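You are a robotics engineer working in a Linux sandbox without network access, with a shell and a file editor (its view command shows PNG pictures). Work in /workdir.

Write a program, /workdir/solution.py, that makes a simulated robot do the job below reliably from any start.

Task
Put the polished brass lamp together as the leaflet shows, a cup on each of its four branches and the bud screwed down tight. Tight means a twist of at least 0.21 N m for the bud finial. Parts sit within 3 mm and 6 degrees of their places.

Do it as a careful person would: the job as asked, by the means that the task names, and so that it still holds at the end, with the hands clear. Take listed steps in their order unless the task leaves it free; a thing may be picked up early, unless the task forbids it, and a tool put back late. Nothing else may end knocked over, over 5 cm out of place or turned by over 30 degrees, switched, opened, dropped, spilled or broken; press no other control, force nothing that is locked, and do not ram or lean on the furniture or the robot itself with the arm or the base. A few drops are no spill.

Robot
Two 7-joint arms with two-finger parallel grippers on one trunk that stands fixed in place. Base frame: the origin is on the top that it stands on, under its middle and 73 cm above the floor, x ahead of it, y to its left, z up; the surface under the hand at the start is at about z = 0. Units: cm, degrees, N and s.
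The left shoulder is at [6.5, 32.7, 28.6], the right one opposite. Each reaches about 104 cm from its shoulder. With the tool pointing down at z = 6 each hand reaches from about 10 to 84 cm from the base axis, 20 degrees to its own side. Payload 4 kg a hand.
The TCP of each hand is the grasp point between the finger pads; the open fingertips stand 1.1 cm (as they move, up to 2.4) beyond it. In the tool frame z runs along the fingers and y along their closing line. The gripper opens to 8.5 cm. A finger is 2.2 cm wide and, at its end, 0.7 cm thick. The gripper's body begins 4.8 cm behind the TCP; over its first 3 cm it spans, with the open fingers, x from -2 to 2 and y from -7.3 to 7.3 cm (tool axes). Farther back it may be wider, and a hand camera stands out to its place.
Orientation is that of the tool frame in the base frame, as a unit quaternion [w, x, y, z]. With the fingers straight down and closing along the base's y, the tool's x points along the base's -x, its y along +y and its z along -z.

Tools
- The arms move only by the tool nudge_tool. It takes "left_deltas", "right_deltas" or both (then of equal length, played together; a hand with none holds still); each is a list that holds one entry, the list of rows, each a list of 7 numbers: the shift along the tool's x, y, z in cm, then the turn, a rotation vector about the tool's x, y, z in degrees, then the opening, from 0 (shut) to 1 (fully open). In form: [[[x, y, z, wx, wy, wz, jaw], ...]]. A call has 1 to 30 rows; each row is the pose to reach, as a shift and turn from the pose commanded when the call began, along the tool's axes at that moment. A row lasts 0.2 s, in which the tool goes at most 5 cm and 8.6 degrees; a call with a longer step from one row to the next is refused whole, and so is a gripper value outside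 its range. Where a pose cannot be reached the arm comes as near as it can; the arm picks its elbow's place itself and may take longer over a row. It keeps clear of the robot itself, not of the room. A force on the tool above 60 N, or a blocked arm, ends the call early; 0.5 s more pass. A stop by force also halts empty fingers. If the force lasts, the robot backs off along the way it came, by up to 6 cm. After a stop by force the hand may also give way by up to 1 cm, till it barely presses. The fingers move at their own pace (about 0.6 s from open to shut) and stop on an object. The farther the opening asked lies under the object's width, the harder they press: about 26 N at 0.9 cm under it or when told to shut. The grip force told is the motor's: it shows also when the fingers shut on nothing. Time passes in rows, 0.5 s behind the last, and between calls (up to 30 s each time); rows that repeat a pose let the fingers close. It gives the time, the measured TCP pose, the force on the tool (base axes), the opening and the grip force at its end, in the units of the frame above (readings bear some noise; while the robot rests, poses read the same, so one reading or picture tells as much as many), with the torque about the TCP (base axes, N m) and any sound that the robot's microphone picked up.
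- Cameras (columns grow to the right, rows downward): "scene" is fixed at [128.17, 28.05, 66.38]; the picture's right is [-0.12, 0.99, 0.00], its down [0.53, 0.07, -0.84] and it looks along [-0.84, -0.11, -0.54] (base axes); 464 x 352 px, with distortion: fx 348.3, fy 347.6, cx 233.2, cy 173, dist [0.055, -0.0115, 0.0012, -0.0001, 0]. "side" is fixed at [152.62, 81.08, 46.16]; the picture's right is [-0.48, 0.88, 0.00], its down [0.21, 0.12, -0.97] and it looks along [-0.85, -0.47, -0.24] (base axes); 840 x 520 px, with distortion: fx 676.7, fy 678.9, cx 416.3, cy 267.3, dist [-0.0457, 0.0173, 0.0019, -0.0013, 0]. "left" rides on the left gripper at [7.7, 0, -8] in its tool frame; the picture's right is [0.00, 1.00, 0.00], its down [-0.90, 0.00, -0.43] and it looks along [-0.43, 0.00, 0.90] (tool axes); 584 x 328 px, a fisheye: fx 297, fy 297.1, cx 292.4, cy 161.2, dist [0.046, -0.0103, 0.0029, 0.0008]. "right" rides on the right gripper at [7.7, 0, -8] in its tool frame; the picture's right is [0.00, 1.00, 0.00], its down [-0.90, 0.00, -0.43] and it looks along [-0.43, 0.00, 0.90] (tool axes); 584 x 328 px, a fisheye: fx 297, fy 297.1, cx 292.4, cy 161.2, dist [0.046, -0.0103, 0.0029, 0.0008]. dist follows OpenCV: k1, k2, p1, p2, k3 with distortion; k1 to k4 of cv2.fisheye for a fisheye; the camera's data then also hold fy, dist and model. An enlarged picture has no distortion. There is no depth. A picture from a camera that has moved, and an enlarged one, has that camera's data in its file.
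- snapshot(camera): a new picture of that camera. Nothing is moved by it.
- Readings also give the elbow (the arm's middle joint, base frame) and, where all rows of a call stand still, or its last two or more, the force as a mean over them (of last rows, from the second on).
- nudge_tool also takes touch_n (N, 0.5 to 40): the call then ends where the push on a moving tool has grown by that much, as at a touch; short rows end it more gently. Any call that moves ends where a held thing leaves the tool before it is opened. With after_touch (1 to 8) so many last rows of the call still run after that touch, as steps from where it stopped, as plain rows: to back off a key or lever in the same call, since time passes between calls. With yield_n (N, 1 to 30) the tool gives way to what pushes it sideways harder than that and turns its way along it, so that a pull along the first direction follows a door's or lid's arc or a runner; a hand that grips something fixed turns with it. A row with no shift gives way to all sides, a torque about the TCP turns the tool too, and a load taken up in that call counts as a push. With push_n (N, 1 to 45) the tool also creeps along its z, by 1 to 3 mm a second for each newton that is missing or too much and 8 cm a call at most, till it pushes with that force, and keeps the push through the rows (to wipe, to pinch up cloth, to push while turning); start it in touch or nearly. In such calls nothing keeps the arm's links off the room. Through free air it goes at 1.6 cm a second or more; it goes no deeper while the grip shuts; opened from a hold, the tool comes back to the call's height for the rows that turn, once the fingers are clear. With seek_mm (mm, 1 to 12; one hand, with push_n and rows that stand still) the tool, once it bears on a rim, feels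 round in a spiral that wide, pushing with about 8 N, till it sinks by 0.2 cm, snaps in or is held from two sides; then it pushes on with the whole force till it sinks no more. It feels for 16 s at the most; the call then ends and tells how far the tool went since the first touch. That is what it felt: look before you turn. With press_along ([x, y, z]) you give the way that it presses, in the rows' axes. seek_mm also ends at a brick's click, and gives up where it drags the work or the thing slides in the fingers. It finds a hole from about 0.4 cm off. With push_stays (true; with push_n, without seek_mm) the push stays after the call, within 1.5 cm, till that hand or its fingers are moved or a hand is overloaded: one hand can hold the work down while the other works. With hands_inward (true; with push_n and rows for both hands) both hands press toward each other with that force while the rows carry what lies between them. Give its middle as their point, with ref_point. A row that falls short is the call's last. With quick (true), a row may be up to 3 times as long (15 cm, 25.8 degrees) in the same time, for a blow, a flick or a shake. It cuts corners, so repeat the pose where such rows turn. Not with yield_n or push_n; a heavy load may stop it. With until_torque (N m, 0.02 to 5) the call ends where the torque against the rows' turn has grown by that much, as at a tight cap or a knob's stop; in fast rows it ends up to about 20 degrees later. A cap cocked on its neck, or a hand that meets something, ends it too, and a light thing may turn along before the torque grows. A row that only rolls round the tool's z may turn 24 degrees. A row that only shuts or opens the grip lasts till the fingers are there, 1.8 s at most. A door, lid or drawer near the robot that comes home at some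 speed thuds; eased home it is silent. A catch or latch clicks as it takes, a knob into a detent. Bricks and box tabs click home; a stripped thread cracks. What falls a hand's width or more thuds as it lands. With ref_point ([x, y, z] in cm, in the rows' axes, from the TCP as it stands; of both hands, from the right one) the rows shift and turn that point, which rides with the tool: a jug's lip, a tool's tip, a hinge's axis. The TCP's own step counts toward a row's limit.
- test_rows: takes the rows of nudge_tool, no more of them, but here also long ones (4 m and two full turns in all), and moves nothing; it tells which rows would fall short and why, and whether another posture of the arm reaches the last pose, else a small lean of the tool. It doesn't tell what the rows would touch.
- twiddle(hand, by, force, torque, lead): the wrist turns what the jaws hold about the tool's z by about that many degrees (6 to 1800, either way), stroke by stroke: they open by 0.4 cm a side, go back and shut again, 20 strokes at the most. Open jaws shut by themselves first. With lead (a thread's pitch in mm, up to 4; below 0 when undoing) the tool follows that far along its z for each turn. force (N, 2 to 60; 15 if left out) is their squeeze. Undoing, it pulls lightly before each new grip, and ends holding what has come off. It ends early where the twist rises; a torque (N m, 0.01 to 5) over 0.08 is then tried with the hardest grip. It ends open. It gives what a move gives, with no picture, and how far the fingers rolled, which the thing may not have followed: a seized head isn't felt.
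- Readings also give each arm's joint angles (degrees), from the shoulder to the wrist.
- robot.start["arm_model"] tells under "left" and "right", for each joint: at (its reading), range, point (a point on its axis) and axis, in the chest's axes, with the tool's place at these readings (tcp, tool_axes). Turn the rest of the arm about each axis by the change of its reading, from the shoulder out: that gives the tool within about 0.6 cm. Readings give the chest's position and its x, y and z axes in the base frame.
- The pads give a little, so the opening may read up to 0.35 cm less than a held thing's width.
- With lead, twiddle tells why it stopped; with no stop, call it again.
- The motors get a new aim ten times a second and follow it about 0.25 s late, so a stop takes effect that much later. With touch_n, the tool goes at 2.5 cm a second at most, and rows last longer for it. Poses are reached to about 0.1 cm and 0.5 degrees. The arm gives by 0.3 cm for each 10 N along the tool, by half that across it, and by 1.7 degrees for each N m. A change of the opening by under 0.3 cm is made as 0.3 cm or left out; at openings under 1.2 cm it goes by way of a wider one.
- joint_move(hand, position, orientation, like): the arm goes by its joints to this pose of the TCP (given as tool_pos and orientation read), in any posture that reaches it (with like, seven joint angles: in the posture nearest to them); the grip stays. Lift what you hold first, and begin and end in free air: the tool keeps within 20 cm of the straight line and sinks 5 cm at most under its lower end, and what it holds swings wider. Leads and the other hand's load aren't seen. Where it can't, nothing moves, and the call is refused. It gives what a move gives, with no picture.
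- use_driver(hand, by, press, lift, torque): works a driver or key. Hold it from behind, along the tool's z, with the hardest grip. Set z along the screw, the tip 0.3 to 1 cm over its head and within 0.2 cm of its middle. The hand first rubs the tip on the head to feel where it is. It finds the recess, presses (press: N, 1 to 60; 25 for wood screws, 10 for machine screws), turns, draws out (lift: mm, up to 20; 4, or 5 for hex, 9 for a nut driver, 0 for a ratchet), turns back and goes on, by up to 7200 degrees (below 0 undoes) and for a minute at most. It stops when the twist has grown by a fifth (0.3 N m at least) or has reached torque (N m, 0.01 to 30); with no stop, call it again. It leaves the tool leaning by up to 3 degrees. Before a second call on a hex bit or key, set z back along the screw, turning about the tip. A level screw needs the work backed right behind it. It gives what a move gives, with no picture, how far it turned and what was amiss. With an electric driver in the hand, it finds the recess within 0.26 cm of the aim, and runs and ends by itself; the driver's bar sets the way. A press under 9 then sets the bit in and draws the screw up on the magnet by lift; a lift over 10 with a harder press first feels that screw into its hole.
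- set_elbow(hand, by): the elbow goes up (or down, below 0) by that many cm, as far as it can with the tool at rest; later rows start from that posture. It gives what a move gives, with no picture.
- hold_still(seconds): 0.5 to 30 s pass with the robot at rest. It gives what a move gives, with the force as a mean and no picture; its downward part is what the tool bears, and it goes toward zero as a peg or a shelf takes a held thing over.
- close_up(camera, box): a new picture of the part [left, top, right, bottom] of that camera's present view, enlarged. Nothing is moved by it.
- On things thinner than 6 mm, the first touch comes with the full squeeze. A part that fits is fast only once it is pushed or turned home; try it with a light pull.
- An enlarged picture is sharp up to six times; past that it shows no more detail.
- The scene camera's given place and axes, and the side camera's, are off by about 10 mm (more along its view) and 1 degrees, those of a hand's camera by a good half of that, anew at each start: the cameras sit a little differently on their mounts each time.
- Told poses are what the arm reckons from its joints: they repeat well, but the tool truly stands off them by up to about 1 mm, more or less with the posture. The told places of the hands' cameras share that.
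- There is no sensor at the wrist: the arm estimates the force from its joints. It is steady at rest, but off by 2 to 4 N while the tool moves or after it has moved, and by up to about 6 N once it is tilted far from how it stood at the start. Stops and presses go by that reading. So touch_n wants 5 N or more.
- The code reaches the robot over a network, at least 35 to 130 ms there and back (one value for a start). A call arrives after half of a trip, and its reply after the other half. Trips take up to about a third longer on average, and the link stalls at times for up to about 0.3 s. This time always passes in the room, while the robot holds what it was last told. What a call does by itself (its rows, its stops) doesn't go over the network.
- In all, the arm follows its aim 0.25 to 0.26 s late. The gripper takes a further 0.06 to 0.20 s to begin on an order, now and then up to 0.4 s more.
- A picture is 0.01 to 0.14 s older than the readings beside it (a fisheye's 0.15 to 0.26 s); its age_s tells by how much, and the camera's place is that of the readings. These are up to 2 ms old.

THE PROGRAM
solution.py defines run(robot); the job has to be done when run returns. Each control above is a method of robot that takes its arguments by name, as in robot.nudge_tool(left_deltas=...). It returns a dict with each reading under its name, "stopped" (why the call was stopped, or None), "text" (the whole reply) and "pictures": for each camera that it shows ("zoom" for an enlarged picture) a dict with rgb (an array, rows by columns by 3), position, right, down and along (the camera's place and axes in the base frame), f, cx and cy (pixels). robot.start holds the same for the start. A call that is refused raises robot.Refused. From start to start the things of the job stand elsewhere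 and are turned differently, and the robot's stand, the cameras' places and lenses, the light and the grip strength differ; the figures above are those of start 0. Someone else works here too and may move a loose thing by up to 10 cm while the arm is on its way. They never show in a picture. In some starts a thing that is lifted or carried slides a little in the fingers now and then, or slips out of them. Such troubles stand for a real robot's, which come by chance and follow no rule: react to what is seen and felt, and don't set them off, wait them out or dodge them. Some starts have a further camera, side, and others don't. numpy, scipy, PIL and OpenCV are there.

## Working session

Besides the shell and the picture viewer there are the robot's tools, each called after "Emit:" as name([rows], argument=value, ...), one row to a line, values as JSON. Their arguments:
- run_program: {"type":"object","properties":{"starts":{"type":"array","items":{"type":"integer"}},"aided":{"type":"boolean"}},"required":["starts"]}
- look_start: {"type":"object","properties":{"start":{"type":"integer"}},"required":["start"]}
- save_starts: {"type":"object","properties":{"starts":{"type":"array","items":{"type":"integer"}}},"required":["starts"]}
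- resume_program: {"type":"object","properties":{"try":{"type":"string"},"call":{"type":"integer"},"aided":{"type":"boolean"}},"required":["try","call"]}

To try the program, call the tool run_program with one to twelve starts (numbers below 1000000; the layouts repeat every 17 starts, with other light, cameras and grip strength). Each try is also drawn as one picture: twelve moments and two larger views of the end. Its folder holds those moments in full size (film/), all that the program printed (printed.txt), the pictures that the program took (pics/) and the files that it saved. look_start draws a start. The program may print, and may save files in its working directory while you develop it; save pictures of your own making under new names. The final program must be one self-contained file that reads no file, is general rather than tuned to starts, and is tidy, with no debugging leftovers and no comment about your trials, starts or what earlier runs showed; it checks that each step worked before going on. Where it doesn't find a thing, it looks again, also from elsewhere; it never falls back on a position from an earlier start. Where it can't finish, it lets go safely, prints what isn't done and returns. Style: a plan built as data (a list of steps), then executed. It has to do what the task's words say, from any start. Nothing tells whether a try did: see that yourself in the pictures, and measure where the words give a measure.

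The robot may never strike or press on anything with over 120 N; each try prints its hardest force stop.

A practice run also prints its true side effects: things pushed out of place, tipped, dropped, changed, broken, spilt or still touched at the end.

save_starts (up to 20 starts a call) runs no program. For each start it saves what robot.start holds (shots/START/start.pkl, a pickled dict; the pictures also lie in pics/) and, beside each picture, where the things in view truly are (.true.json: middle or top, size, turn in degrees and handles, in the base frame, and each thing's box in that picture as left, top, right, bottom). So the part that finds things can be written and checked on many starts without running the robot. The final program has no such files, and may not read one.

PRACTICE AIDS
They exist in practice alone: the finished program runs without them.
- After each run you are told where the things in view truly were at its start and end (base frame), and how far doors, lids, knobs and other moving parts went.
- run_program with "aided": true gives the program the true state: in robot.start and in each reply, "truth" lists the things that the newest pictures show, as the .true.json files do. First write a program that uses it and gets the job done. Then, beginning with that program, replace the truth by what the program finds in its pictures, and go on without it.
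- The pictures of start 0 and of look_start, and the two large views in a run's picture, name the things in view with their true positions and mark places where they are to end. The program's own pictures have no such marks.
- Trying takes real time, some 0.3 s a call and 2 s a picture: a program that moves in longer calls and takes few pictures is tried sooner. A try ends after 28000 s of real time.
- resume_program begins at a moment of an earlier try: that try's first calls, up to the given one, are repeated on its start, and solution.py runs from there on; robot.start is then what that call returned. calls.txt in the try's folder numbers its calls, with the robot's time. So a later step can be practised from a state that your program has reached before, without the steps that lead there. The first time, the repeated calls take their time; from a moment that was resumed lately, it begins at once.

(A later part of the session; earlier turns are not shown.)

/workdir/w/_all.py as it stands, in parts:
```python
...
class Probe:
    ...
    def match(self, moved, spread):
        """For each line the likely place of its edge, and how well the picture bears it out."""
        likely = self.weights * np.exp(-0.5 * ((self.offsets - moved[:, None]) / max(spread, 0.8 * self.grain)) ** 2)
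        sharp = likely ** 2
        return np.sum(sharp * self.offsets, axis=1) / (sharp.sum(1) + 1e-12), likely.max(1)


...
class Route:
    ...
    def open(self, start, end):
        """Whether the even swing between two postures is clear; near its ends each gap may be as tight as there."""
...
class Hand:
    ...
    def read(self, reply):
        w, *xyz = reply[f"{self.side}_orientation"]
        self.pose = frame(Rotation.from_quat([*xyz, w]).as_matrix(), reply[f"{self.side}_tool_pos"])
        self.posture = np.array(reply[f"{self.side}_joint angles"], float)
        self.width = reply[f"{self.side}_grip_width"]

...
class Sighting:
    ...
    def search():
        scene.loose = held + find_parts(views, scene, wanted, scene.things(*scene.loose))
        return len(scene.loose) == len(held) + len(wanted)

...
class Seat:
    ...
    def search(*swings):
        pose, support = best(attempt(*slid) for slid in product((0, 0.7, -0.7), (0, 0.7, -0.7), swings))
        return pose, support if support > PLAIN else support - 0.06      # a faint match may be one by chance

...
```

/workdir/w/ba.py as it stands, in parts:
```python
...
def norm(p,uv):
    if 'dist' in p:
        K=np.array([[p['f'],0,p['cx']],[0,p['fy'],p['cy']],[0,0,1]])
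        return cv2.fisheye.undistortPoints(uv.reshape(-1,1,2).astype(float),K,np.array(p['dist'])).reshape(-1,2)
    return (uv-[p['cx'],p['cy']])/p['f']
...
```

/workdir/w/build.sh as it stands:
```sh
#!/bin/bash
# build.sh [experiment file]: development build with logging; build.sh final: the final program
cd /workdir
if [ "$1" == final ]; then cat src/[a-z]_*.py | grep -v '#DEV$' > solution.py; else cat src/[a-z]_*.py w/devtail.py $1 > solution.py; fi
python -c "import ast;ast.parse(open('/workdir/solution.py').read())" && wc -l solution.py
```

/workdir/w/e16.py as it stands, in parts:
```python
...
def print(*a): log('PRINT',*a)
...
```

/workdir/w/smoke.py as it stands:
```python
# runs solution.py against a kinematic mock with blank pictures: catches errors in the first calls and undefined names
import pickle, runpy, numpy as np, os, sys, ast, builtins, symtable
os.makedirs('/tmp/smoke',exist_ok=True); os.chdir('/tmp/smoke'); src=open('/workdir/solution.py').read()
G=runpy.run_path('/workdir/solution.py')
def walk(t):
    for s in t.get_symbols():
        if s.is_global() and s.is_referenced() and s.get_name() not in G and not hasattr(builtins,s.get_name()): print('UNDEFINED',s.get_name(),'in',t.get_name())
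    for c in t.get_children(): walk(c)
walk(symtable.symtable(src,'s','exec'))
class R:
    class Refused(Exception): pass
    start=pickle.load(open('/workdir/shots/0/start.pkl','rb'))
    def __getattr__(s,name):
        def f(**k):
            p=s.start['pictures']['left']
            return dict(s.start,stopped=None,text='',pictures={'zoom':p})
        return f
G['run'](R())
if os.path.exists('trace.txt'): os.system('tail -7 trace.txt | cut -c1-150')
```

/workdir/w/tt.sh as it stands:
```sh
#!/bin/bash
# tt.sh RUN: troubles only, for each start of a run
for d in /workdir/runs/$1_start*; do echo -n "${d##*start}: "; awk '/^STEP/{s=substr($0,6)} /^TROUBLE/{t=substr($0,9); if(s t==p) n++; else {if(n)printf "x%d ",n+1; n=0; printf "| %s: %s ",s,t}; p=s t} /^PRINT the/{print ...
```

```bash
cd /workdir; w/tt.sh 034; for n in 102 103 105 108 109 112; do echo == $n; grep -aE '^(STEP|DROP|      ends)' runs/034_start$n/trace.txt | sed -E 's/\([^)]*\)//; s/ x\[.*//; s/ +/ /g' | tr '\n' '|'; echo; done
```

```text
102: | stout stem: stood on its head | stout stem: stout stem is other way round | hub: stood on its head | hub: hub has shifted | branch 2: left hanging | branch 2: branch has shifted || refused 3  NOT DONE real 1653 cpu 136 MB 473
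103: | stout stem: stood on its head | stout stem: stout stem is other way round | stout stem: push 10.55 | stout stem: push 0.01 | hub: stood on its head | hub: hub is other way round | hub: hub is not where it was | branch 2: left hanging || refused 2  NOT DONE real 1679 cpu 117 MB 476
105: | stout stem: stood on its head | stout stem: stout stem is other way round | hub: hub has left fingers | hub: stood on its head | hub: hub is other way round | hub: no hub can be gripped | hub: hub has shifted | branch 2: branch has left fingers | branch 2: left hanging | branch 3: branch has left fingers x2 | branch 3: fingers met something on their way to branch | branch 4: branch has left fingers || refused 0  NOT DONE real 1904 cpu 150 MB 478
108: | stout stem: stood on its head | stout stem: stout stem is other way round | hub: stood on its head | hub: hub has shifted | branch 2: left hanging || refused 0  NOT DONE real 1646 cpu 119 MB 425
109: | stout stem: stood on its head | hub: hub has left fingers | hub: hub is other way round | hub: hub has shifted | hub: push 0.06 | branch 2: left hanging || refused 0  NOT DONE real 1634 cpu 127 MB 459
112: | hub: stood on its head | hub: hub has shifted | hub: hub or lamp has shifted | branch 2: left hanging || refused 4  NOT DONE real 1473 cpu 100 MB 434
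== 102
STEP foot|STEP stout stem| ends 0.55 0.30| ends 0.58 0.32|DROP stout stem z[-0.00 0.01 -1.00]| ends 0.32 0.58| ends 0.54 0.29| ends 0.54 0.38|STEP hub| ends 0.67 0.44| ends 0.56 0.47|DROP hub z[-0.00 0.00 -1.00]| ends 0.66 0.51| ends 0.68 0.43| ends 0.74 0.46|STEP branch 1|STEP branch 2|DROP hanging|STEP branch 3|STEP branch 4|STEP slim stem| ends 0.64 0.24|
== 103
STEP foot|STEP stout stem| ends 0.66 0.42| ends 0.54 0.28|DROP stout stem z[0.00 0.00 -1.00]| ends 0.32 0.60| ends 0.60 0.33| ends 0.61 0.29|STEP hub| ends 0.66 0.32| ends 0.58 0.47|DROP hub z[0.00 -0.00 -1.00]| ends 0.45 0.72| ends 0.71 0.50| ends 0.71 0.44|STEP branch 1|STEP branch 2|DROP hanging|STEP branch 3|STEP branch 4|STEP slim stem| ends 0.64 0.40|
== 105
STEP foot|STEP stout stem| ends 0.69 0.40| ends 0.63 0.36|DROP stout stem z[0.00 0.00 -1.00]| ends 0.34 0.62| ends 0.63 0.34| ends 0.65 0.30|STEP hub| ends 0.72 0.45| ends 0.75 0.46| ends 0.64 0.48|DROP hub z[-0.00 -0.00 -1.00]| ends 0.47 0.77| ends 0.75 0.53| ends 0.72 0.46| ends 0.76 0.43|STEP branch 1|STEP branch 2|DROP hanging|STEP branch 3|STEP branch 4|STEP slim stem| ends 0.73 0.43|
== 108
STEP foot|STEP stout stem| ends 0.64 0.41| ends 0.58 0.31|DROP stout stem z[0.00 0.00 -1.00]| ends 0.34 0.60| ends 0.59 0.33| ends 0.64 0.31|STEP hub| ends 0.69 0.40| ends 0.62 0.49|DROP hub z[-0.00 0.00 -1.00]| ends 0.72 0.49| ends 0.70 0.45| ends 0.77 0.46|STEP branch 1|STEP branch 2|DROP hanging|STEP branch 3|STEP branch 4|STEP slim stem| ends 0.73 0.20|
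== 109
STEP foot|STEP stout stem| ends 0.70 0.41| ends 0.58 0.32|DROP stout stem z[0.00 0.00 -1.00]| ends 0.61 0.34| ends 0.64 0.30|STEP hub| ends 0.65 0.41| ends 0.60 0.47| ends 0.47 0.74| ends 0.73 0.52| ends 0.77 0.52| ends 0.73 0.30|STEP branch 1|STEP branch 2|DROP hanging|STEP branch 3|STEP branch 4|STEP slim stem| ends 0.70 0.17|
== 112
STEP foot|STEP stout stem| ends 0.62 0.44|STEP hub| ends 0.65 0.42| ends 0.57 0.46|DROP hub z[0.00 -0.00 -1.00]| ends 0.70 0.51| ends 0.70 0.49| ends 0.77 0.46| ends 0.66 0.44|STEP branch 1|STEP branch 2|DROP hanging|STEP branch 3|STEP branch 4|STEP slim stem| ends 0.72 0.44|
```

```bash
cd /workdir; python - <<'E'
import re,glob,numpy as np
tot=0;starts=0;slipstarts=0
for f in sorted(glob.glob('runs/0[23]*/trace.txt')):
    L=open(f,errors='ignore').read().split('\n'); foot=None; t_take=None; prev=None; n=0; out=[]; takes=0
    for i,l in enumerate(L):
        m=re.search(r'locate foot .*\[ *([-\d.]+) +([-\d.]+) +([-\d.]+) *\] v',l)
        if m: foot=np.array([float(m[1]),float(m[2])])
        if l.startswith('   take'): takes+=1
        m=re.match(r'   #(\d+) (\d+)s/\d+ (\w+) (\w) .*-> \[([^]]*)\].* w ([\d.]+)(.*)',l)
        if m:
            p=np.array([float(x) for x in m[5].split(',')])
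            if 'left the tool' in l and not any('DROP' in x for x in L[i-2:i+1]):
                nxt=[x for x in L[i:i+6] if x.startswith('TROUBLE')]
                k=i
                while k>0 and not L[k].startswith('   take'): k-=1
                calls=[x for x in L[k:i+1] if re.match(r'   #\d+ \d+s/\d+ \w+ '+m[4],x)]
                j=max([q for q,x in enumerate(calls) if '0.0, 0.0, 0.0, 0.0, 0.0, 0.0, 0.0]' in x.replace('-0.0','0.0')] or [0])
                t0=int(re.match(r'   #\d+ (\d+)s',calls[j])[1])
                out.append('%s %s call+%d %ds z%.0f d%s'%(nxt[0][12:18] if nxt else '?',m[3],len(calls)-1-j,int(m[2])-t0,p[2],'%.0f'%np.linalg.norm(p[:2]-foot) if foot is not None else '?'))
    if out: print(f.split('/')[1],takes,' | '.join(out))
E
```

```text
024_start12 16 branch nudge call+1 1s z7 d29 | branch nudge call+1 1s z7 d16
024_start15 21 branch nudge call+1 2s z10 d21
024_start5 16 slim s joint call+2 6s z14 d19
025_start13 18 bud ha nudge call+1 2s z9 d33 | bud ha joint call+2 6s z27 d18
025_start14 23 cup ha nudge call+1 2s z9 d30
025_start9 14 branch nudge call+1 2s z11 d22
026_start109 15 slim s joint call+2 5s z25 d12
026_start115 15 cup ha nudge call+1 2s z11 d30
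030_start103 14 hub ha nudge call+1 2s z11 d21
030_start105 15 branch nudge call+1 2s z8 d20
030_start106 17 slim s nudge call+1 2s z12 d21
032_start205 20 branch nudge call+1 2s z12 d17 | branch nudge call+1 1s z6 d35
032_start208 23 stout  nudge call+1 1s z7 d? | cup ha nudge call+1 2s z10 d30 | cup ha joint call+2 7s z20 d26
032_start210 17 branch joint call+2 7s z11 d33
033_start103 8 stout  nudge call+1 3s z10 d?
034_start103 14 ? nudge call+4 11s z6 d25
034_start105 22 hub ha nudge call+1 3s z11 d18 | branch nudge call+1 2s z9 d41 | branch nudge call+1 1s z6 d39 | branch joint call+2 4s z10 d39 | branch nudge call+1 2s z11 d21
034_start109 14 hub ha nudge call+5 13s z9 d35
```

```bash
cd /workdir; w/build.sh final; awk 'length>120{print FILENAME": "FNR": "length}' solution.py; grep -nE "DEV|log\(|_pp|_checkpoint" solution.py; python - <<'E'
import ast,re,collections
s=open('/workdir/solution.py').read(); t=ast.parse(s)
names=collections.Counter(re.findall(r'[A-Za-z_][A-Za-z_0-9]*',s))
print('used once:',[n.name for n in ast.walk(t) if isinstance(n,(ast.FunctionDef,ast.ClassDef)) and names[n.name]<2],
 [x.id for n in t.body if isinstance(n,ast.Assign) for tg in n.targets for x in ast.walk(tg) if isinstance(x,ast.Name) and names[x.id]<2],
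 [a.asname or a.name for n in t.body if isinstance(n,(ast.Import,ast.ImportFrom)) for a in n.names if names[a.asname or a.name]<2])
print('triple blanks',[s[:m.start()].count('\n') for m in re.finditer(r'\n\n\n\n',s)], 'trailing ws',len(re.findall(r' +\n',s)))
L=s.split('\n')
for i,l in enumerate(L):
    if l.startswith('# ----') and (L[i-1] or L[i-2] or not L[i-3]): print('header spacing',i,l[-20:])
    if re.match(r'(def|class) ',l) and not L[i-1].startswith('@') and (L[i-1] or (L[i-2] and not L[i-2].startswith('# ---'))): print('def spacing',i,l)
E
OMP_NUM_THREADS=1 python w/smoke.py 2>&1 | tail -12
```

```text
2429 solution.py
359:    logs = np.log(cv2.GaussianBlur(rgb.astype(np.float32), (0, 0), 0.8) + 6)
401:        logs = np.log(self.rgb.astype(np.float32) + 16)
1123:    hues = np.diff(np.log(colours), axis=1)
used once: [] [] []
triple blanks [] trailing ws 0
foot: the foot, the leaflet and the boards were not all found
foot: the foot, the leaflet and the boards were not all found
foot: the foot, the leaflet and the boards were not all found
foot: the foot, the leaflet and the boards were not all found
foot: the foot, the leaflet and the boards were not all found
foot: the foot, the leaflet and the boards were not all found
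foot: the foot, the leaflet and the boards were not all found
foot: the foot, the leaflet and the boards were not all found
foot: the foot, the leaflet and the boards were not all found
foot: the foot, the leaflet and the boards were not all found
Giving up: too many attempts.
Not done: foot, stout stem, hub, branch 1, branch 2, branch 3, branch 4, slim stem, dish, bud, tightening the bud, cup 1, cup 2, cup 3, cup 4, last look.
```

```bash
cd /workdir; rm -rf w/src_final2; cp -r src w/src_final2; cp solution.py w/final2.py; rm -rf runs/02[4-5]_start*/log*.pk*
```

```text
(no output)
```

Emit:
run_program(starts=[213,214,215,216,217,218,219,220,221])

```text
start 213: the program ran to its end; ended at 1398 s after 686 calls; force stops 0; side effects: none; picture: runs/035_start213/film.png
truly, at the start (base frame, cm): lamp foot middle [23.6, -0.2, 10.1], turned 71.0 degrees; stout lamp stem middle [42.7, -15.4, 2.8], turned -102.0 degrees; branch hub middle [34.3, -16.8, 1.9], turned 58.0 degrees; slim lamp stem middle [23.3, -20.9, 3.3], turned -149.0 degrees; crown dish middle [42.8, -35.9, 2.0], turned -159.0 degrees; lamp branch middle [16.5, 24.7, 1.2], turned -87.0 degrees; lamp branch middle [18.2, 36.8, 1.2], turned -107.0 degrees; lamp branch middle [32.7, 16.2, 1.3], turned 66.0 degrees; lamp branch middle [29.3, 41.1, 2.7], turned 9.0 degrees; wick cup middle [14.9, -23.4, 1.7], turned -28.0 degrees; wick cup middle [29.4, -34.3, 2.2], turned -90.0 degrees; wick cup middle [15.4, -14.5, 1.4], turned 159.0 degrees; wick cup middle [14.1, -31.0, 1.7], turned 154.0 degrees; bud finial middle [43.6, -20.9, 2.0], turned 94.0 degrees; brass lamp leaflet middle [60.2, -26.0, 13.3], turned -92.0 degrees; lamp parts board middle [30.9, -25.8, 0.4],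 turned -90.0 degrees
truly, at the end (base frame, cm): lamp foot middle [23.6, -0.2, 10.1], turned 71.0 degrees; stout lamp stem middle [23.6, -0.3, 7.4], turned -128.0 degrees; branch hub middle [23.6, -0.2, 10.5], turned 46.0 degrees; slim lamp stem middle [23.7, -0.3, 14.1], turned -164.0 degrees; crown dish middle [23.7, -0.2, 17.8], turned -115.0 degrees; lamp branch middle [19.5, 3.8, 12.3], turned 136.0 degrees; lamp branch middle [27.8, -4.3, 12.3], turned -44.0 degrees; lamp branch middle [19.6, -4.4, 12.3], turned -134.0 degrees; lamp branch middle [27.7, 3.9, 12.3], turned 46.0 degrees; wick cup middle [17.2, -6.9, 15.2], turned 163.0 degrees; wick cup middle [17.0, 6.3, 15.2], turned -152.0 degrees; wick cup middle [30.1, 6.5, 15.2], turned -172.0 degrees; wick cup middle [30.3, -6.8, 15.2], turned -153.0 degrees; bud finial middle [23.6, -0.2, 21.6], turned -71.0 degrees
The lamp is put together.

start 214: the program ran to its end; ended at 1408 s after 672 calls; force stops 0; side effects: none; picture: runs/035_start214/film.png
truly, at the start (base frame, cm): lamp foot middle [32.1, -17.6, 10.1], turned 108.0 degrees; stout lamp stem middle [40.0, -36.0, 2.8], turned -90.0 degrees; branch hub middle [31.0, -36.0, 1.9], turned -90.0 degrees; slim lamp stem middle [40.3, -42.2, 3.3], turned 77.0 degrees; crown dish middle [42.7, -56.4, 2.0], turned -99.0 degrees; lamp branch middle [15.5, 21.4, 0.9], turned 82.0 degrees; lamp branch middle [18.3, 15.5, 1.2], turned -83.0 degrees; lamp branch middle [26.7, 8.6, 3.3], turned -172.0 degrees; lamp branch middle [27.6, 2.4, 3.3], turned -172.0 degrees; wick cup middle [29.0, -45.5, 2.2], turned -90.0 degrees; wick cup middle [29.0, -53.5, 2.2], turned -90.0 degrees; wick cup middle [14.0, -34.3,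 1.7], turned -149.0 degrees; wick cup middle [22.5, -45.9, 2.2], turned 60.0 degrees; bud finial middle [41.3, -47.7, 2.0], turned -57.0 degrees; brass lamp leaflet middle [59.6, -45.5, 13.3], turned -88.0 degrees; lamp parts board middle [30.5, -45.0, 0.4], turned -90.0 degrees
truly, at the end (base frame, cm): lamp foot middle [32.1, -17.6, 10.1], turned 108.0 degrees; stout lamp stem middle [32.1, -17.7, 7.4], turned -121.0 degrees; branch hub middle [32.1, -17.6, 10.5], turned -75.0 degrees; slim lamp stem middle [32.1, -17.6, 14.1], turned 126.0 degrees; crown dish middle [32.1, -17.6, 17.8], turned -54.0 degrees; lamp branch middle [37.7, -16.1, 12.3], turned 15.0 degrees; lamp branch middle [33.6, -23.2, 12.3], turned -75.0 degrees; lamp branch middle [30.6, -12.0, 12.3], turned 105.0 degrees; lamp branch middle [26.5, -19.1, 12.3], turned -165.0 degrees; wick cup middle [23.1, -20.0, 15.2], turned -28.0 degrees; wick cup middle [29.7, -8.6, 15.2], turned -90.0 degrees; wick cup middle [41.2, -15.3, 15.2], turned -121.0 degrees; wick cup middle [34.6, -26.6, 15.2], turned 61.0 degrees; bud finial middle [32.1, -17.6, 21.6], turned 82.0 degrees
The lamp is put together.

start 215: the program ran to its end; ended at 1513 s after 733 calls; force stops 0; side effects: none; picture: runs/035_start215/film.png
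truly, at the start (base frame, cm): lamp foot middle [19.3, 2.8, 10.1], turned 110.0 degrees; stout lamp stem middle [44.0, -16.1, 2.8], turned -179.0 degrees; branch hub middle [29.4, -15.9, 1.9], turned 125.0 degrees; slim lamp stem middle [13.5, -37.4, 1.2], turned 89.0 degrees; crown dish middle [41.0, -34.7, 2.0], turned -155.0 degrees; lamp branch middle [18.8, 27.9, 1.2], turned -131.0 degrees; lamp branch middle [20.4, 41.6, 1.5], turned 152.0 degrees; lamp branch middle [20.7, 36.0, 2.7], turned 146.0 degrees; lamp branch middle [36.2, 41.2, 1.1], turned -123.0 degrees; wick cup middle [31.1, -27.7, 2.2], turned -89.0 degrees; wick cup middle [23.9, -36.5, 2.2], turned -10.0 degrees; wick cup middle [13.8, -18.8, 1.7], turned 139.0 degrees; wick cup middle [21.5, -27.2, 2.2], turned -26.0 degrees; bud finial middle [37.5, -23.0, 3.4], turned -90.0 degrees; brass lamp leaflet middle [60.3, -23.0, 13.3], turned -93.0 degrees; lamp parts board middle [30.5, -25.0, 0.4], turned -90.0 degrees
truly, at the end (base frame, cm): lamp foot middle [19.3, 2.9, 10.1], turned 110.0 degrees; stout lamp stem middle [19.3, 2.9, 7.4], turned -134.0 degrees; branch hub middle [19.2, 2.9, 10.5], turned 135.0 degrees; slim lamp stem middle [19.2, 2.8, 14.1], turned 127.0 degrees; crown dish middle [19.2, 2.9, 17.8], turned -20.0 degrees; lamp branch middle [15.1, 7.0, 12.3], turned 135.0 degrees; lamp branch middle [15.2, -1.2, 12.3], turned -135.0 degrees; lamp branch middle [23.3, 7.0, 12.3], turned 45.0 degrees; lamp branch middle [23.4, -1.2, 12.3], turned -45.0 degrees; wick cup middle [12.6, 9.5, 15.2], turned -149.0 degrees; wick cup middle [12.7, -3.7, 15.2], turned -53.0 degrees; wick cup middle [25.9, -3.6, 15.2], turned 141.0 degrees; wick cup middle [25.8, 9.6, 15.2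], turned -40.0 degrees; bud finial middle [19.3, 2.9, 21.6], turned -156.0 degrees
cup 4: the left arm has no way to its grip
The lamp is put together.

start 216: the program ran to its end; ended at 1461 s after 727 calls; force stops 0; side effects: none; picture: runs/035_start216/film.png
truly, at the start (base frame, cm): lamp foot middle [34.3, 9.8, 10.1], turned 26.0 degrees; stout lamp stem middle [37.4, 36.2, 2.8], turned -143.0 degrees; branch hub middle [46.0, 26.3, 1.9], turned 46.0 degrees; slim lamp stem middle [68.0, 20.9, 1.2], turned 42.0 degrees; crown dish middle [53.3, 46.2, 2.0], turned 67.0 degrees; lamp branch middle [5.5, -9.3, 1.1], turned -131.0 degrees; lamp branch middle [17.3, -22.2, 1.5], turned -116.0 degrees; lamp branch middle [41.4, -14.6, 0.7], turned 97.0 degrees; lamp branch middle [16.7, 0.8, 1.4], turned -109.0 degrees; wick cup middle [57.7, 30.2, 2.2], turned 107.0 degrees; wick cup middle [60.9, 36.2, 2.2], turned 47.0 degrees; wick cup middle [60.9, 17.8, 1.7], turned 45.0 degrees; wick cup middle [71.8, 29.2, 1.7], turned -148.0 degrees; bud finial middle [44.5, 39.8, 2.0], turned 166.0 degrees; lamp parts board middle [52.6, 32.4, 0.4], turned 46.0 degrees; brass lamp leaflet middle [37.6, 58.4, 13.3], turned 45.0 degrees
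truly, at the end (base frame, cm): lamp foot middle [34.3, 9.8, 10.1], turned 27.0 degrees; stout lamp stem middle [34.3, 9.7, 7.4], turned -173.0 degrees; branch hub middle [34.3, 9.7, 10.5], turned 60.0 degrees; slim lamp stem middle [34.3, 9.8, 14.1], turned -67.0 degrees; crown dish middle [34.4, 9.8, 17.8], turned -37.0 degrees; lamp branch middle [39.4, 6.9, 12.3], turned -30.0 degrees; lamp branch middle [37.2, 14.7, 12.3], turned 60.0 degrees; lamp branch middle [29.3, 12.6, 12.3], turned 150.0 degrees; lamp branch middle [31.4, 4.7, 12.3], turned -120.0 degrees; wick cup middle [39.0, 17.8, 15.2], turned 78.0 degrees; wick cup middle [26.2, 14.3, 15.2], turned -29.0 degrees; wick cup middle [29.7, 1.6, 15.2], turned 57.0 degrees; wick cup middle [42.5, 5.0, 15.2], turned 102.0 degrees; bud finial middle [34.3, 9.8, 21.6], turned -171.0 degrees; brass lamp leaflet middle [37.6, 58.4, 13.3], turned 45.0 degrees
The lamp is put together.

start 217: the program ran to its end; ended at 1647 s after 792 calls; force stops 0; side effects: none; picture: runs/035_start217/film.png
truly, at the start (base frame, cm): lamp foot middle [37.2, 5.5, 10.1], turned -126.0 degrees; stout lamp stem middle [34.1, 33.0, 2.8], turned -59.0 degrees; branch hub middle [39.5, 28.0, 1.9], turned 43.0 degrees; slim lamp stem middle [43.9, 22.6, 3.3], turned -35.0 degrees; crown dish middle [45.0, 47.9, 2.0], turned -163.0 degrees; lamp branch middle [-11.5, -6.6, 0.7], turned 38.0 degrees; lamp branch middle [2.7, -22.0, 1.1], turned 28.0 degrees; lamp branch middle [25.6, -4.5, 1.2], turned 179.0 degrees; lamp branch middle [12.7, 2.6, 1.2], turned 28.0 degrees; wick cup middle [47.8, 33.0, 2.2], turned 43.0 degrees; wick cup middle [53.7, 38.4, 2.2], turned 43.0 degrees; wick cup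 middle [50.2, 24.0, 2.2], turned -135.0 degrees; wick cup middle [61.1, 24.8, 1.7], turned -11.0 degrees; bud finial middle [38.3, 39.1, 2.0], turned 123.0 degrees; brass lamp leaflet middle [29.5, 56.6, 13.3], turned 45.0 degrees; lamp parts board middle [46.4, 33.7, 0.4], turned 43.0 degrees
truly, at the end (base frame, cm): lamp foot middle [33.7, 12.7, 10.1], turned -126.0 degrees; stout lamp stem middle [33.7, 12.7, 7.4], turned 61.0 degrees; branch hub middle [33.7, 12.7, 10.5], turned 61.0 degrees; slim lamp stem middle [33.7, 12.7, 14.1], turned -63.0 degrees; crown dish middle [33.7, 12.6, 17.8], turned -178.0 degrees; lamp branch middle [38.7, 9.9, 12.3], turned -29.0 degrees; lamp branch middle [36.5, 17.8, 12.3], turned 61.0 degrees; lamp branch middle [30.9, 7.7, 12.3], turned -119.0 degrees; lamp branch middle [28.7, 15.6, 12.3], turned 151.0 degrees; wick cup middle [38.3, 20.9, 15.2], turned 42.0 degrees; wick cup middle [29.1, 4.6, 15.2], turned 19.0 degrees; wick cup middle [25.6, 17.3, 15.2], turned -119.0 degrees; wick cup middle [41.8, 8.1, 15.2], turned -114.0 degrees; bud finial middle [33.7, 12.7, 21.6], turned -42.0 degrees; brass lamp leaflet middle [29.5, 56.6, 13.3], turned 45.0 degrees
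stout stem: the foot is not where it was
The lamp is put together.

start 218: the program ran to its end; ended at 1546 s after 742 calls; force stops 0; side effects: none; picture: runs/035_start218/film.png
truly, at the start (base frame, cm): lamp foot middle [25.1, 12.6, 10.1], turned 17.0 degrees; stout lamp stem middle [34.5, 37.0, 2.8], turned 27.0 degrees; branch hub middle [38.6, 28.9, 1.9], turned 27.0 degrees; slim lamp stem middle [42.9, 23.9, 3.3], turned 106.0 degrees; crown dish middle [49.3, 43.3, 2.0], turned 27.0 degrees; lamp branch middle [-0.9, -15.7, 2.2], turned 71.0 degrees; lamp branch middle [19.2, -12.8, 1.2], turned -8.0 degrees; lamp branch middle [3.2, -20.4, 2.1], turned -116.0 degrees; lamp branch middle [20.4, -8.6, 1.5], turned 20.0 degrees; wick cup middle [46.5, 32.0, 2.2], turned 130.0 degrees; wick cup middle [55.1, 35.1, 2.2], turned 27.0 degrees; wick cup middle [49.0, 25.0, 2.2], turned -160.0 degrees; wick cup middle [59.0, 25.4, 2.2], turned -146.0 degrees; bud finial middle [42.3, 40.4, 2.0], turned 46.0 degrees; brass lamp leaflet middle [28.3, 56.4, 13.3], turned 47.0 degrees; lamp parts board middle [46.9, 32.6, 0.4], turned 27.0 degrees
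truly, at the end (base frame, cm): lamp foot middle [25.1, 12.6, 10.1], turned 17.0 degrees; stout lamp stem middle [25.1, 12.6, 7.4], turned 54.0 degrees; branch hub middle [25.1, 12.5, 10.5], turned 71.0 degrees; slim lamp stem middle [25.1, 12.5, 14.1], turned 133.0 degrees; crown dish middle [25.1, 12.5, 17.8], turned -78.0 degrees; lamp branch middle [23.2, 7.1, 12.3], turned -109.0 degrees; lamp branch middle [19.6, 14.5, 12.3], turned 161.0 degrees; lamp branch middle [30.6, 10.6, 12.3], turned -19.0 degrees; lamp branch middle [27.0, 18.0, 12.3], turned 71.0 degrees; wick cup middle [16.3, 15.6, 15.2], turned -173.0 degrees; wick cup middle [33.9, 9.4, 15.2], turned -23.0 degrees; wick cup middle [28.1, 21.4, 15.2], turned -164.0 degrees; wick cup middle [22.0, 3.7, 15.2], turned -160.0 degrees; bud finial middle [25.1, 12.6, 21.6], turned 5.0 degrees; brass lamp leaflet middle [28.3, 56.4, 13.3], turned 47.0 degrees
branch 1: the branch has left the fingers
branch 3: the left arm has no way to its grip
branch 3: the left arm has no way to its grip
The lamp is put together.

start 219: the program ran to its end; ended at 1897 s after 974 calls; force stops 0; side effects: none; picture: runs/035_start219/film.png
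truly, at the start (base frame, cm): lamp foot middle [19.5, 3.8, 10.1], turned -27.0 degrees; stout lamp stem middle [41.8, -18.7, 2.8], turned -101.0 degrees; branch hub middle [25.8, -16.7, 1.9], turned -94.0 degrees; slim lamp stem middle [21.8, -28.0, 3.3], turned -62.0 degrees; crown dish middle [40.8, -35.4, 2.0], turned 178.0 degrees; lamp branch middle [22.5, 42.1, 1.3], turned -90.0 degrees; lamp branch middle [34.5, 40.6, 2.1], turned 2.0 degrees; lamp branch middle [32.8, 22.4, 2.5], turned -168.0 degrees; lamp branch middle [17.5, 21.7, 1.5], turned -18.0 degrees; wick cup middle [29.2, -26.0, 2.2], turned -101.0 degrees; wick cup middle [27.1, -35.9, 2.2], turned 146.0 degrees; wick cup middle [15.0, -18.7, 1.7], turned -124.0 degrees; wick cup middle [13.7, -31.3, 1.7], turned -55.0 degrees; bud finial middle [44.6, -24.3, 2.0], turned 30.0 degrees; brass lamp leaflet middle [60.0, -31.5, 13.3], turned -93.0 degrees; lamp parts board middle [30.8, -25.8, 0.4], turned -101.0 degrees
truly, at the end (base frame, cm): lamp foot middle [19.5, 3.8, 10.1], turned -27.0 degrees; stout lamp stem middle [19.6, 3.9, 7.4], turned -128.0 degrees; branch hub middle [19.5, 3.9, 10.5], turned -119.0 degrees; slim lamp stem middle [19.5, 3.9, 14.1], turned -60.0 degrees; crown dish middle [19.5, 3.9, 17.8], turned -97.0 degrees; lamp branch middle [16.7, -1.2, 12.3], turned -119.0 degrees; lamp branch middle [24.6, 1.1, 12.3], turned -29.0 degrees; lamp branch middle [22.3, 9.0, 12.3], turned 61.0 degrees; lamp branch middle [14.4, 6.7, 12.3], turned 151.0 degrees; wick cup middle [27.6, -0.6, 15.2], turned -70.0 degrees; wick cup middle [24.0, 12.1, 15.2], turned -110.0 degrees; wick cup middle [11.3, 8.5, 15.2], turned -127.0 degrees; wick cup middle [15.0, -4.2, 15.2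], turned -164.0 degrees; bud finial middle [19.5, 3.8, 21.6], turned -66.0 degrees
branch 4: the branch has left the fingers
cup 2: the cup is not seen in the fingers
cup 2: the cup has left the fingers
cup 3: the left arm has no way to its grip
cup 4: the fingers met something on their way to the cup
cup 4: the fingers met something on their way to the cup
cup 4: the cup is not where it was
cup 4: the cup has left the fingers
cup 4: the cup is not where it was
cup 4: the cup is not where it was
cup 4: the cup has left the fingers
cup 4: the cup is not where it was
The lamp is put together.

start 220: the program ran to its end; ended at 1414 s after 659 calls; force stops 0; side effects: none; picture: runs/035_start220/film.png
truly, at the start (base frame, cm): lamp foot middle [17.9, -5.7, 10.1], turned -147.0 degrees; stout lamp stem middle [41.3, -30.5, 2.8], turned 50.0 degrees; branch hub middle [31.0, -24.9, 1.9], turned -91.0 degrees; slim lamp stem middle [17.9, -28.3, 3.3], turned -35.0 degrees; crown dish middle [38.6, -41.0, 2.0], turned -91.0 degrees; lamp branch middle [16.4, 24.9, 1.2], turned -126.0 degrees; lamp branch middle [31.0, 31.1, 2.7], turned 76.0 degrees; lamp branch middle [32.4, 21.0, 2.5], turned 132.0 degrees; lamp branch middle [44.3, 1.0, 0.7], turned 152.0 degrees; wick cup middle [28.8, -34.3, 2.2], turned -91.0 degrees; wick cup middle [28.6, -42.3, 2.2], turned -91.0 degrees; wick cup middle [18.9, -36.5, 2.2], turned 152.0 degrees; wick cup middle [17.5, -44.6, 2.2], turned -177.0 degrees; bud finial middle [33.8, -32.4, 2.0], turned 131.0 degrees; brass lamp leaflet middle [61.0, -38.4, 13.3], turned -90.0 degrees; lamp parts board middle [30.3, -33.9, 0.4], turned -91.0 degrees
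truly, at the end (base frame, cm): lamp foot middle [17.9, -5.7, 10.1], turned -147.0 degrees; stout lamp stem middle [17.9, -5.7, 7.4], turned 5.0 degrees; branch hub middle [18.0, -5.8, 10.5], turned -151.0 degrees; slim lamp stem middle [17.9, -5.7, 14.1], turned -61.0 degrees; crown dish middle [18.0, -5.7, 17.8], turned -101.0 degrees; lamp branch middle [12.9, -8.6, 12.3], turned -151.0 degrees; lamp branch middle [15.2, -0.7, 12.3], turned 119.0 degrees; lamp branch middle [23.0, -3.0, 12.3], turned 29.0 degrees; lamp branch middle [20.8, -10.8, 12.3], turned -61.0 degrees; wick cup middle [13.4, 2.4, 15.2], turned -152.0 degrees; wick cup middle [9.8, -10.3, 15.2], turned -151.0 degrees; wick cup middle [26.1, -1.3, 15.2], turned 136.0 degrees; wick cup middle [22.5, -14.0, 15.2], turned -118.0 degrees; bud finial middle [17.9, -5.7, 21.6], turned 18.0 degrees
The lamp is put together.

start 221: the program ran to its end; ended at 1426 s after 664 calls; force stops 0; side effects: none; picture: runs/035_start221/film.png
truly, at the start (base frame, cm): lamp foot middle [32.4, 10.4, 10.1], turned -60.0 degrees; stout lamp stem middle [40.2, 36.6, 2.8], turned -137.0 degrees; branch hub middle [46.6, 26.8, 1.9], turned 115.0 degrees; slim lamp stem middle [54.7, 24.0, 3.3], turned 35.0 degrees; crown dish middle [51.6, 43.2, 2.0], turned 41.0 degrees; lamp branch middle [4.6, -12.8, 2.7], turned -136.0 degrees; lamp branch middle [17.9, -22.5, 1.2], turned -157.0 degrees; lamp branch middle [18.4, -12.0, 2.7], turned -77.0 degrees; lamp branch middle [25.7, -7.9, 1.3], turned 125.0 degrees; wick cup middle [53.3, 31.4, 2.2], turned 41.0 degrees; wick cup middle [59.3, 36.6, 2.2], turned 41.0 degrees; wick cup middle [61.8, 20.1, 1.4], turned -133.0 degrees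; wick cup middle [67.1, 32.7, 2.2], turned 55.0 degrees; bud finial middle [48.8, 35.5, 2.0], turned 77.0 degrees; brass lamp leaflet middle [36.9, 57.4, 13.3], turned 47.0 degrees; lamp parts board middle [52.0, 32.1, 0.4], turned 41.0 degrees
truly, at the end (base frame, cm): lamp foot middle [32.4, 10.4, 10.1], turned -60.0 degrees; stout lamp stem middle [32.5, 10.4, 7.4], turned -158.0 degrees; branch hub middle [32.5, 10.5, 10.5], turned 60.0 degrees; slim lamp stem middle [32.4, 10.4, 14.1], turned 5.0 degrees; crown dish middle [32.4, 10.4, 17.8], turned 10.0 degrees; lamp branch middle [35.3, 15.5, 12.3], turned 60.0 degrees; lamp branch middle [27.5, 13.4, 12.3], turned 150.0 degrees; lamp branch middle [37.5, 7.6, 12.3], turned -30.0 degrees; lamp branch middle [29.6, 5.4, 12.3], turned -120.0 degrees; wick cup middle [40.6, 5.8, 15.2], turned -21.0 degrees; wick cup middle [37.1, 18.6, 15.2], turned 40.0 degrees; wick cup middle [27.8, 2.4, 15.2], turned -179.0 degrees; wick cup middle [24.4, 15.1, 15.2], turned 70.0 degrees; bud finial middle [32.4, 10.4, 21.6], turned 18.0 degrees; brass lamp leaflet middle [36.9, 57.4, 13.3], turned 47.0 degrees
branch 2: the left arm has no way to its grip
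The lamp is put together.
```

View /workdir/runs/035_start219/film.png

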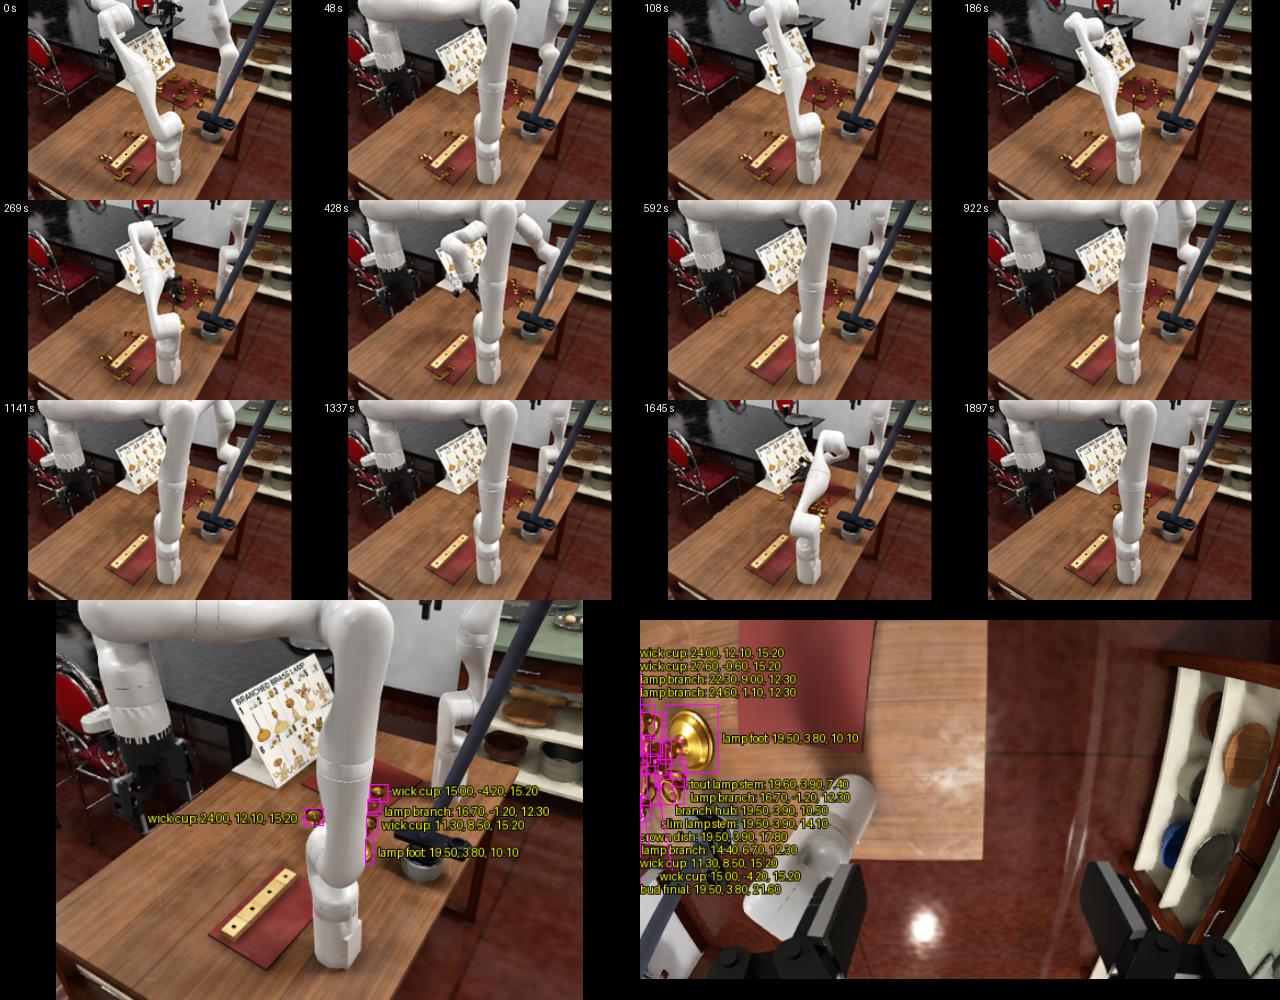

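```bash
cd /workdir; for n in 213 214 215 216 217 218 219 220 221; do echo "== $n"; grep -a twiddle runs/035_start$n/calls.txt | cut -c1-260; done; ls runs/035_start219 runs/035_start219/film; ls runs/035_start219/pics | wc -l; ls runs/035_start219/pics | tail -5
```

```text
== 213
509 940.2 s twiddle
510 1012.9 s twiddle
511 1059.5 s twiddle
512 1071.0 s twiddle
513 1082.4 s twiddle
== 214
487 931.5 s twiddle
488 1002.9 s twiddle
489 1065.0 s twiddle
490 1076.1 s twiddle
491 1087.3 s twiddle
== 215
549 1052.8 s twiddle
550 1114.3 s twiddle
551 1177.5 s twiddle
552 1189.0 s twiddle
553 1200.7 s twiddle
== 216
545 1031.7 s twiddle
546 1091.9 s twiddle
547 1140.0 s twiddle
548 1151.4 s twiddle
549 1163.0 s twiddle
== 217
615 1210.6 s twiddle
616 1270.5 s twiddle
617 1322.6 s twiddle
618 1333.7 s twiddle
619 1345.4 s twiddle
== 218
577 1111.6 s twiddle
578 1184.0 s twiddle
579 1232.4 s twiddle
580 1243.8 s twiddle
581 1255.8 s twiddle
== 219
580 1068.7 s twiddle
581 1140.6 s twiddle
582 1178.0 s twiddle
583 1190.3 s twiddle
584 1202.1 s twiddle
== 220
488 971.5 s twiddle
489 1030.7 s twiddle
490 1097.5 s twiddle
491 1109.1 s twiddle
492 1120.7 s twiddle
== 221
486 974.5 s twiddle
487 1035.3 s twiddle
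488 1099.2 s twiddle
489 1110.6 s twiddle
490 1122.2 s twiddle
runs/035_start219:
calls.txt
film
film.png
pics
printed.txt
solution.py

runs/035_start219/film:
00_0s.png
01_48s.png
02_108s.png
03_186s.png
04_269s.png
05_428s.png
06_592s.png
07_922s.png
08_1141s.png
09_1337s.png
10_1645s.png
11_1897s.png
576
988_zoom.png
991_zoom.json
991_zoom.png
998_zoom.json
998_zoom.png
```

```bash
cd /workdir; cat > w/t94.py <<'E'
import sys,glob,cv2,numpy as np,re
ims=[]
for d in sys.argv[1:]:
    fs=sorted(glob.glob(f'runs/{d}/pics/*_zoom.png'),key=lambda f:int(f.split('/')[-1].split('_')[0]))
    # the view after the tightening, and the last one
    calls=[l.split() for l in open(f'runs/{d}/calls.txt')]
    pair=[]
    for f in fs[-2:]:
        im=cv2.imread(f); k=330/max(im.shape[:2]); im=cv2.resize(im,None,fx=k,fy=k,interpolation=cv2.INTER_AREA)
        im=cv2.copyMakeBorder(im,0,330-im.shape[0],0,330-im.shape[1],0); cv2.putText(im,d.split('start')[1],(5,20),0,.6,(0,0,255),2); ims.append(im)
ims+=[ims[0]*0]*(-len(ims)%6)
cv2.imwrite('w/m.png',np.vstack([np.hstack(ims[k:k+6]) for k in range(0,len(ims),6)]))
E
python w/t94.py 035_start{213,214,215,216,217,218,219,220,221}
```

```text
(no output)
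```

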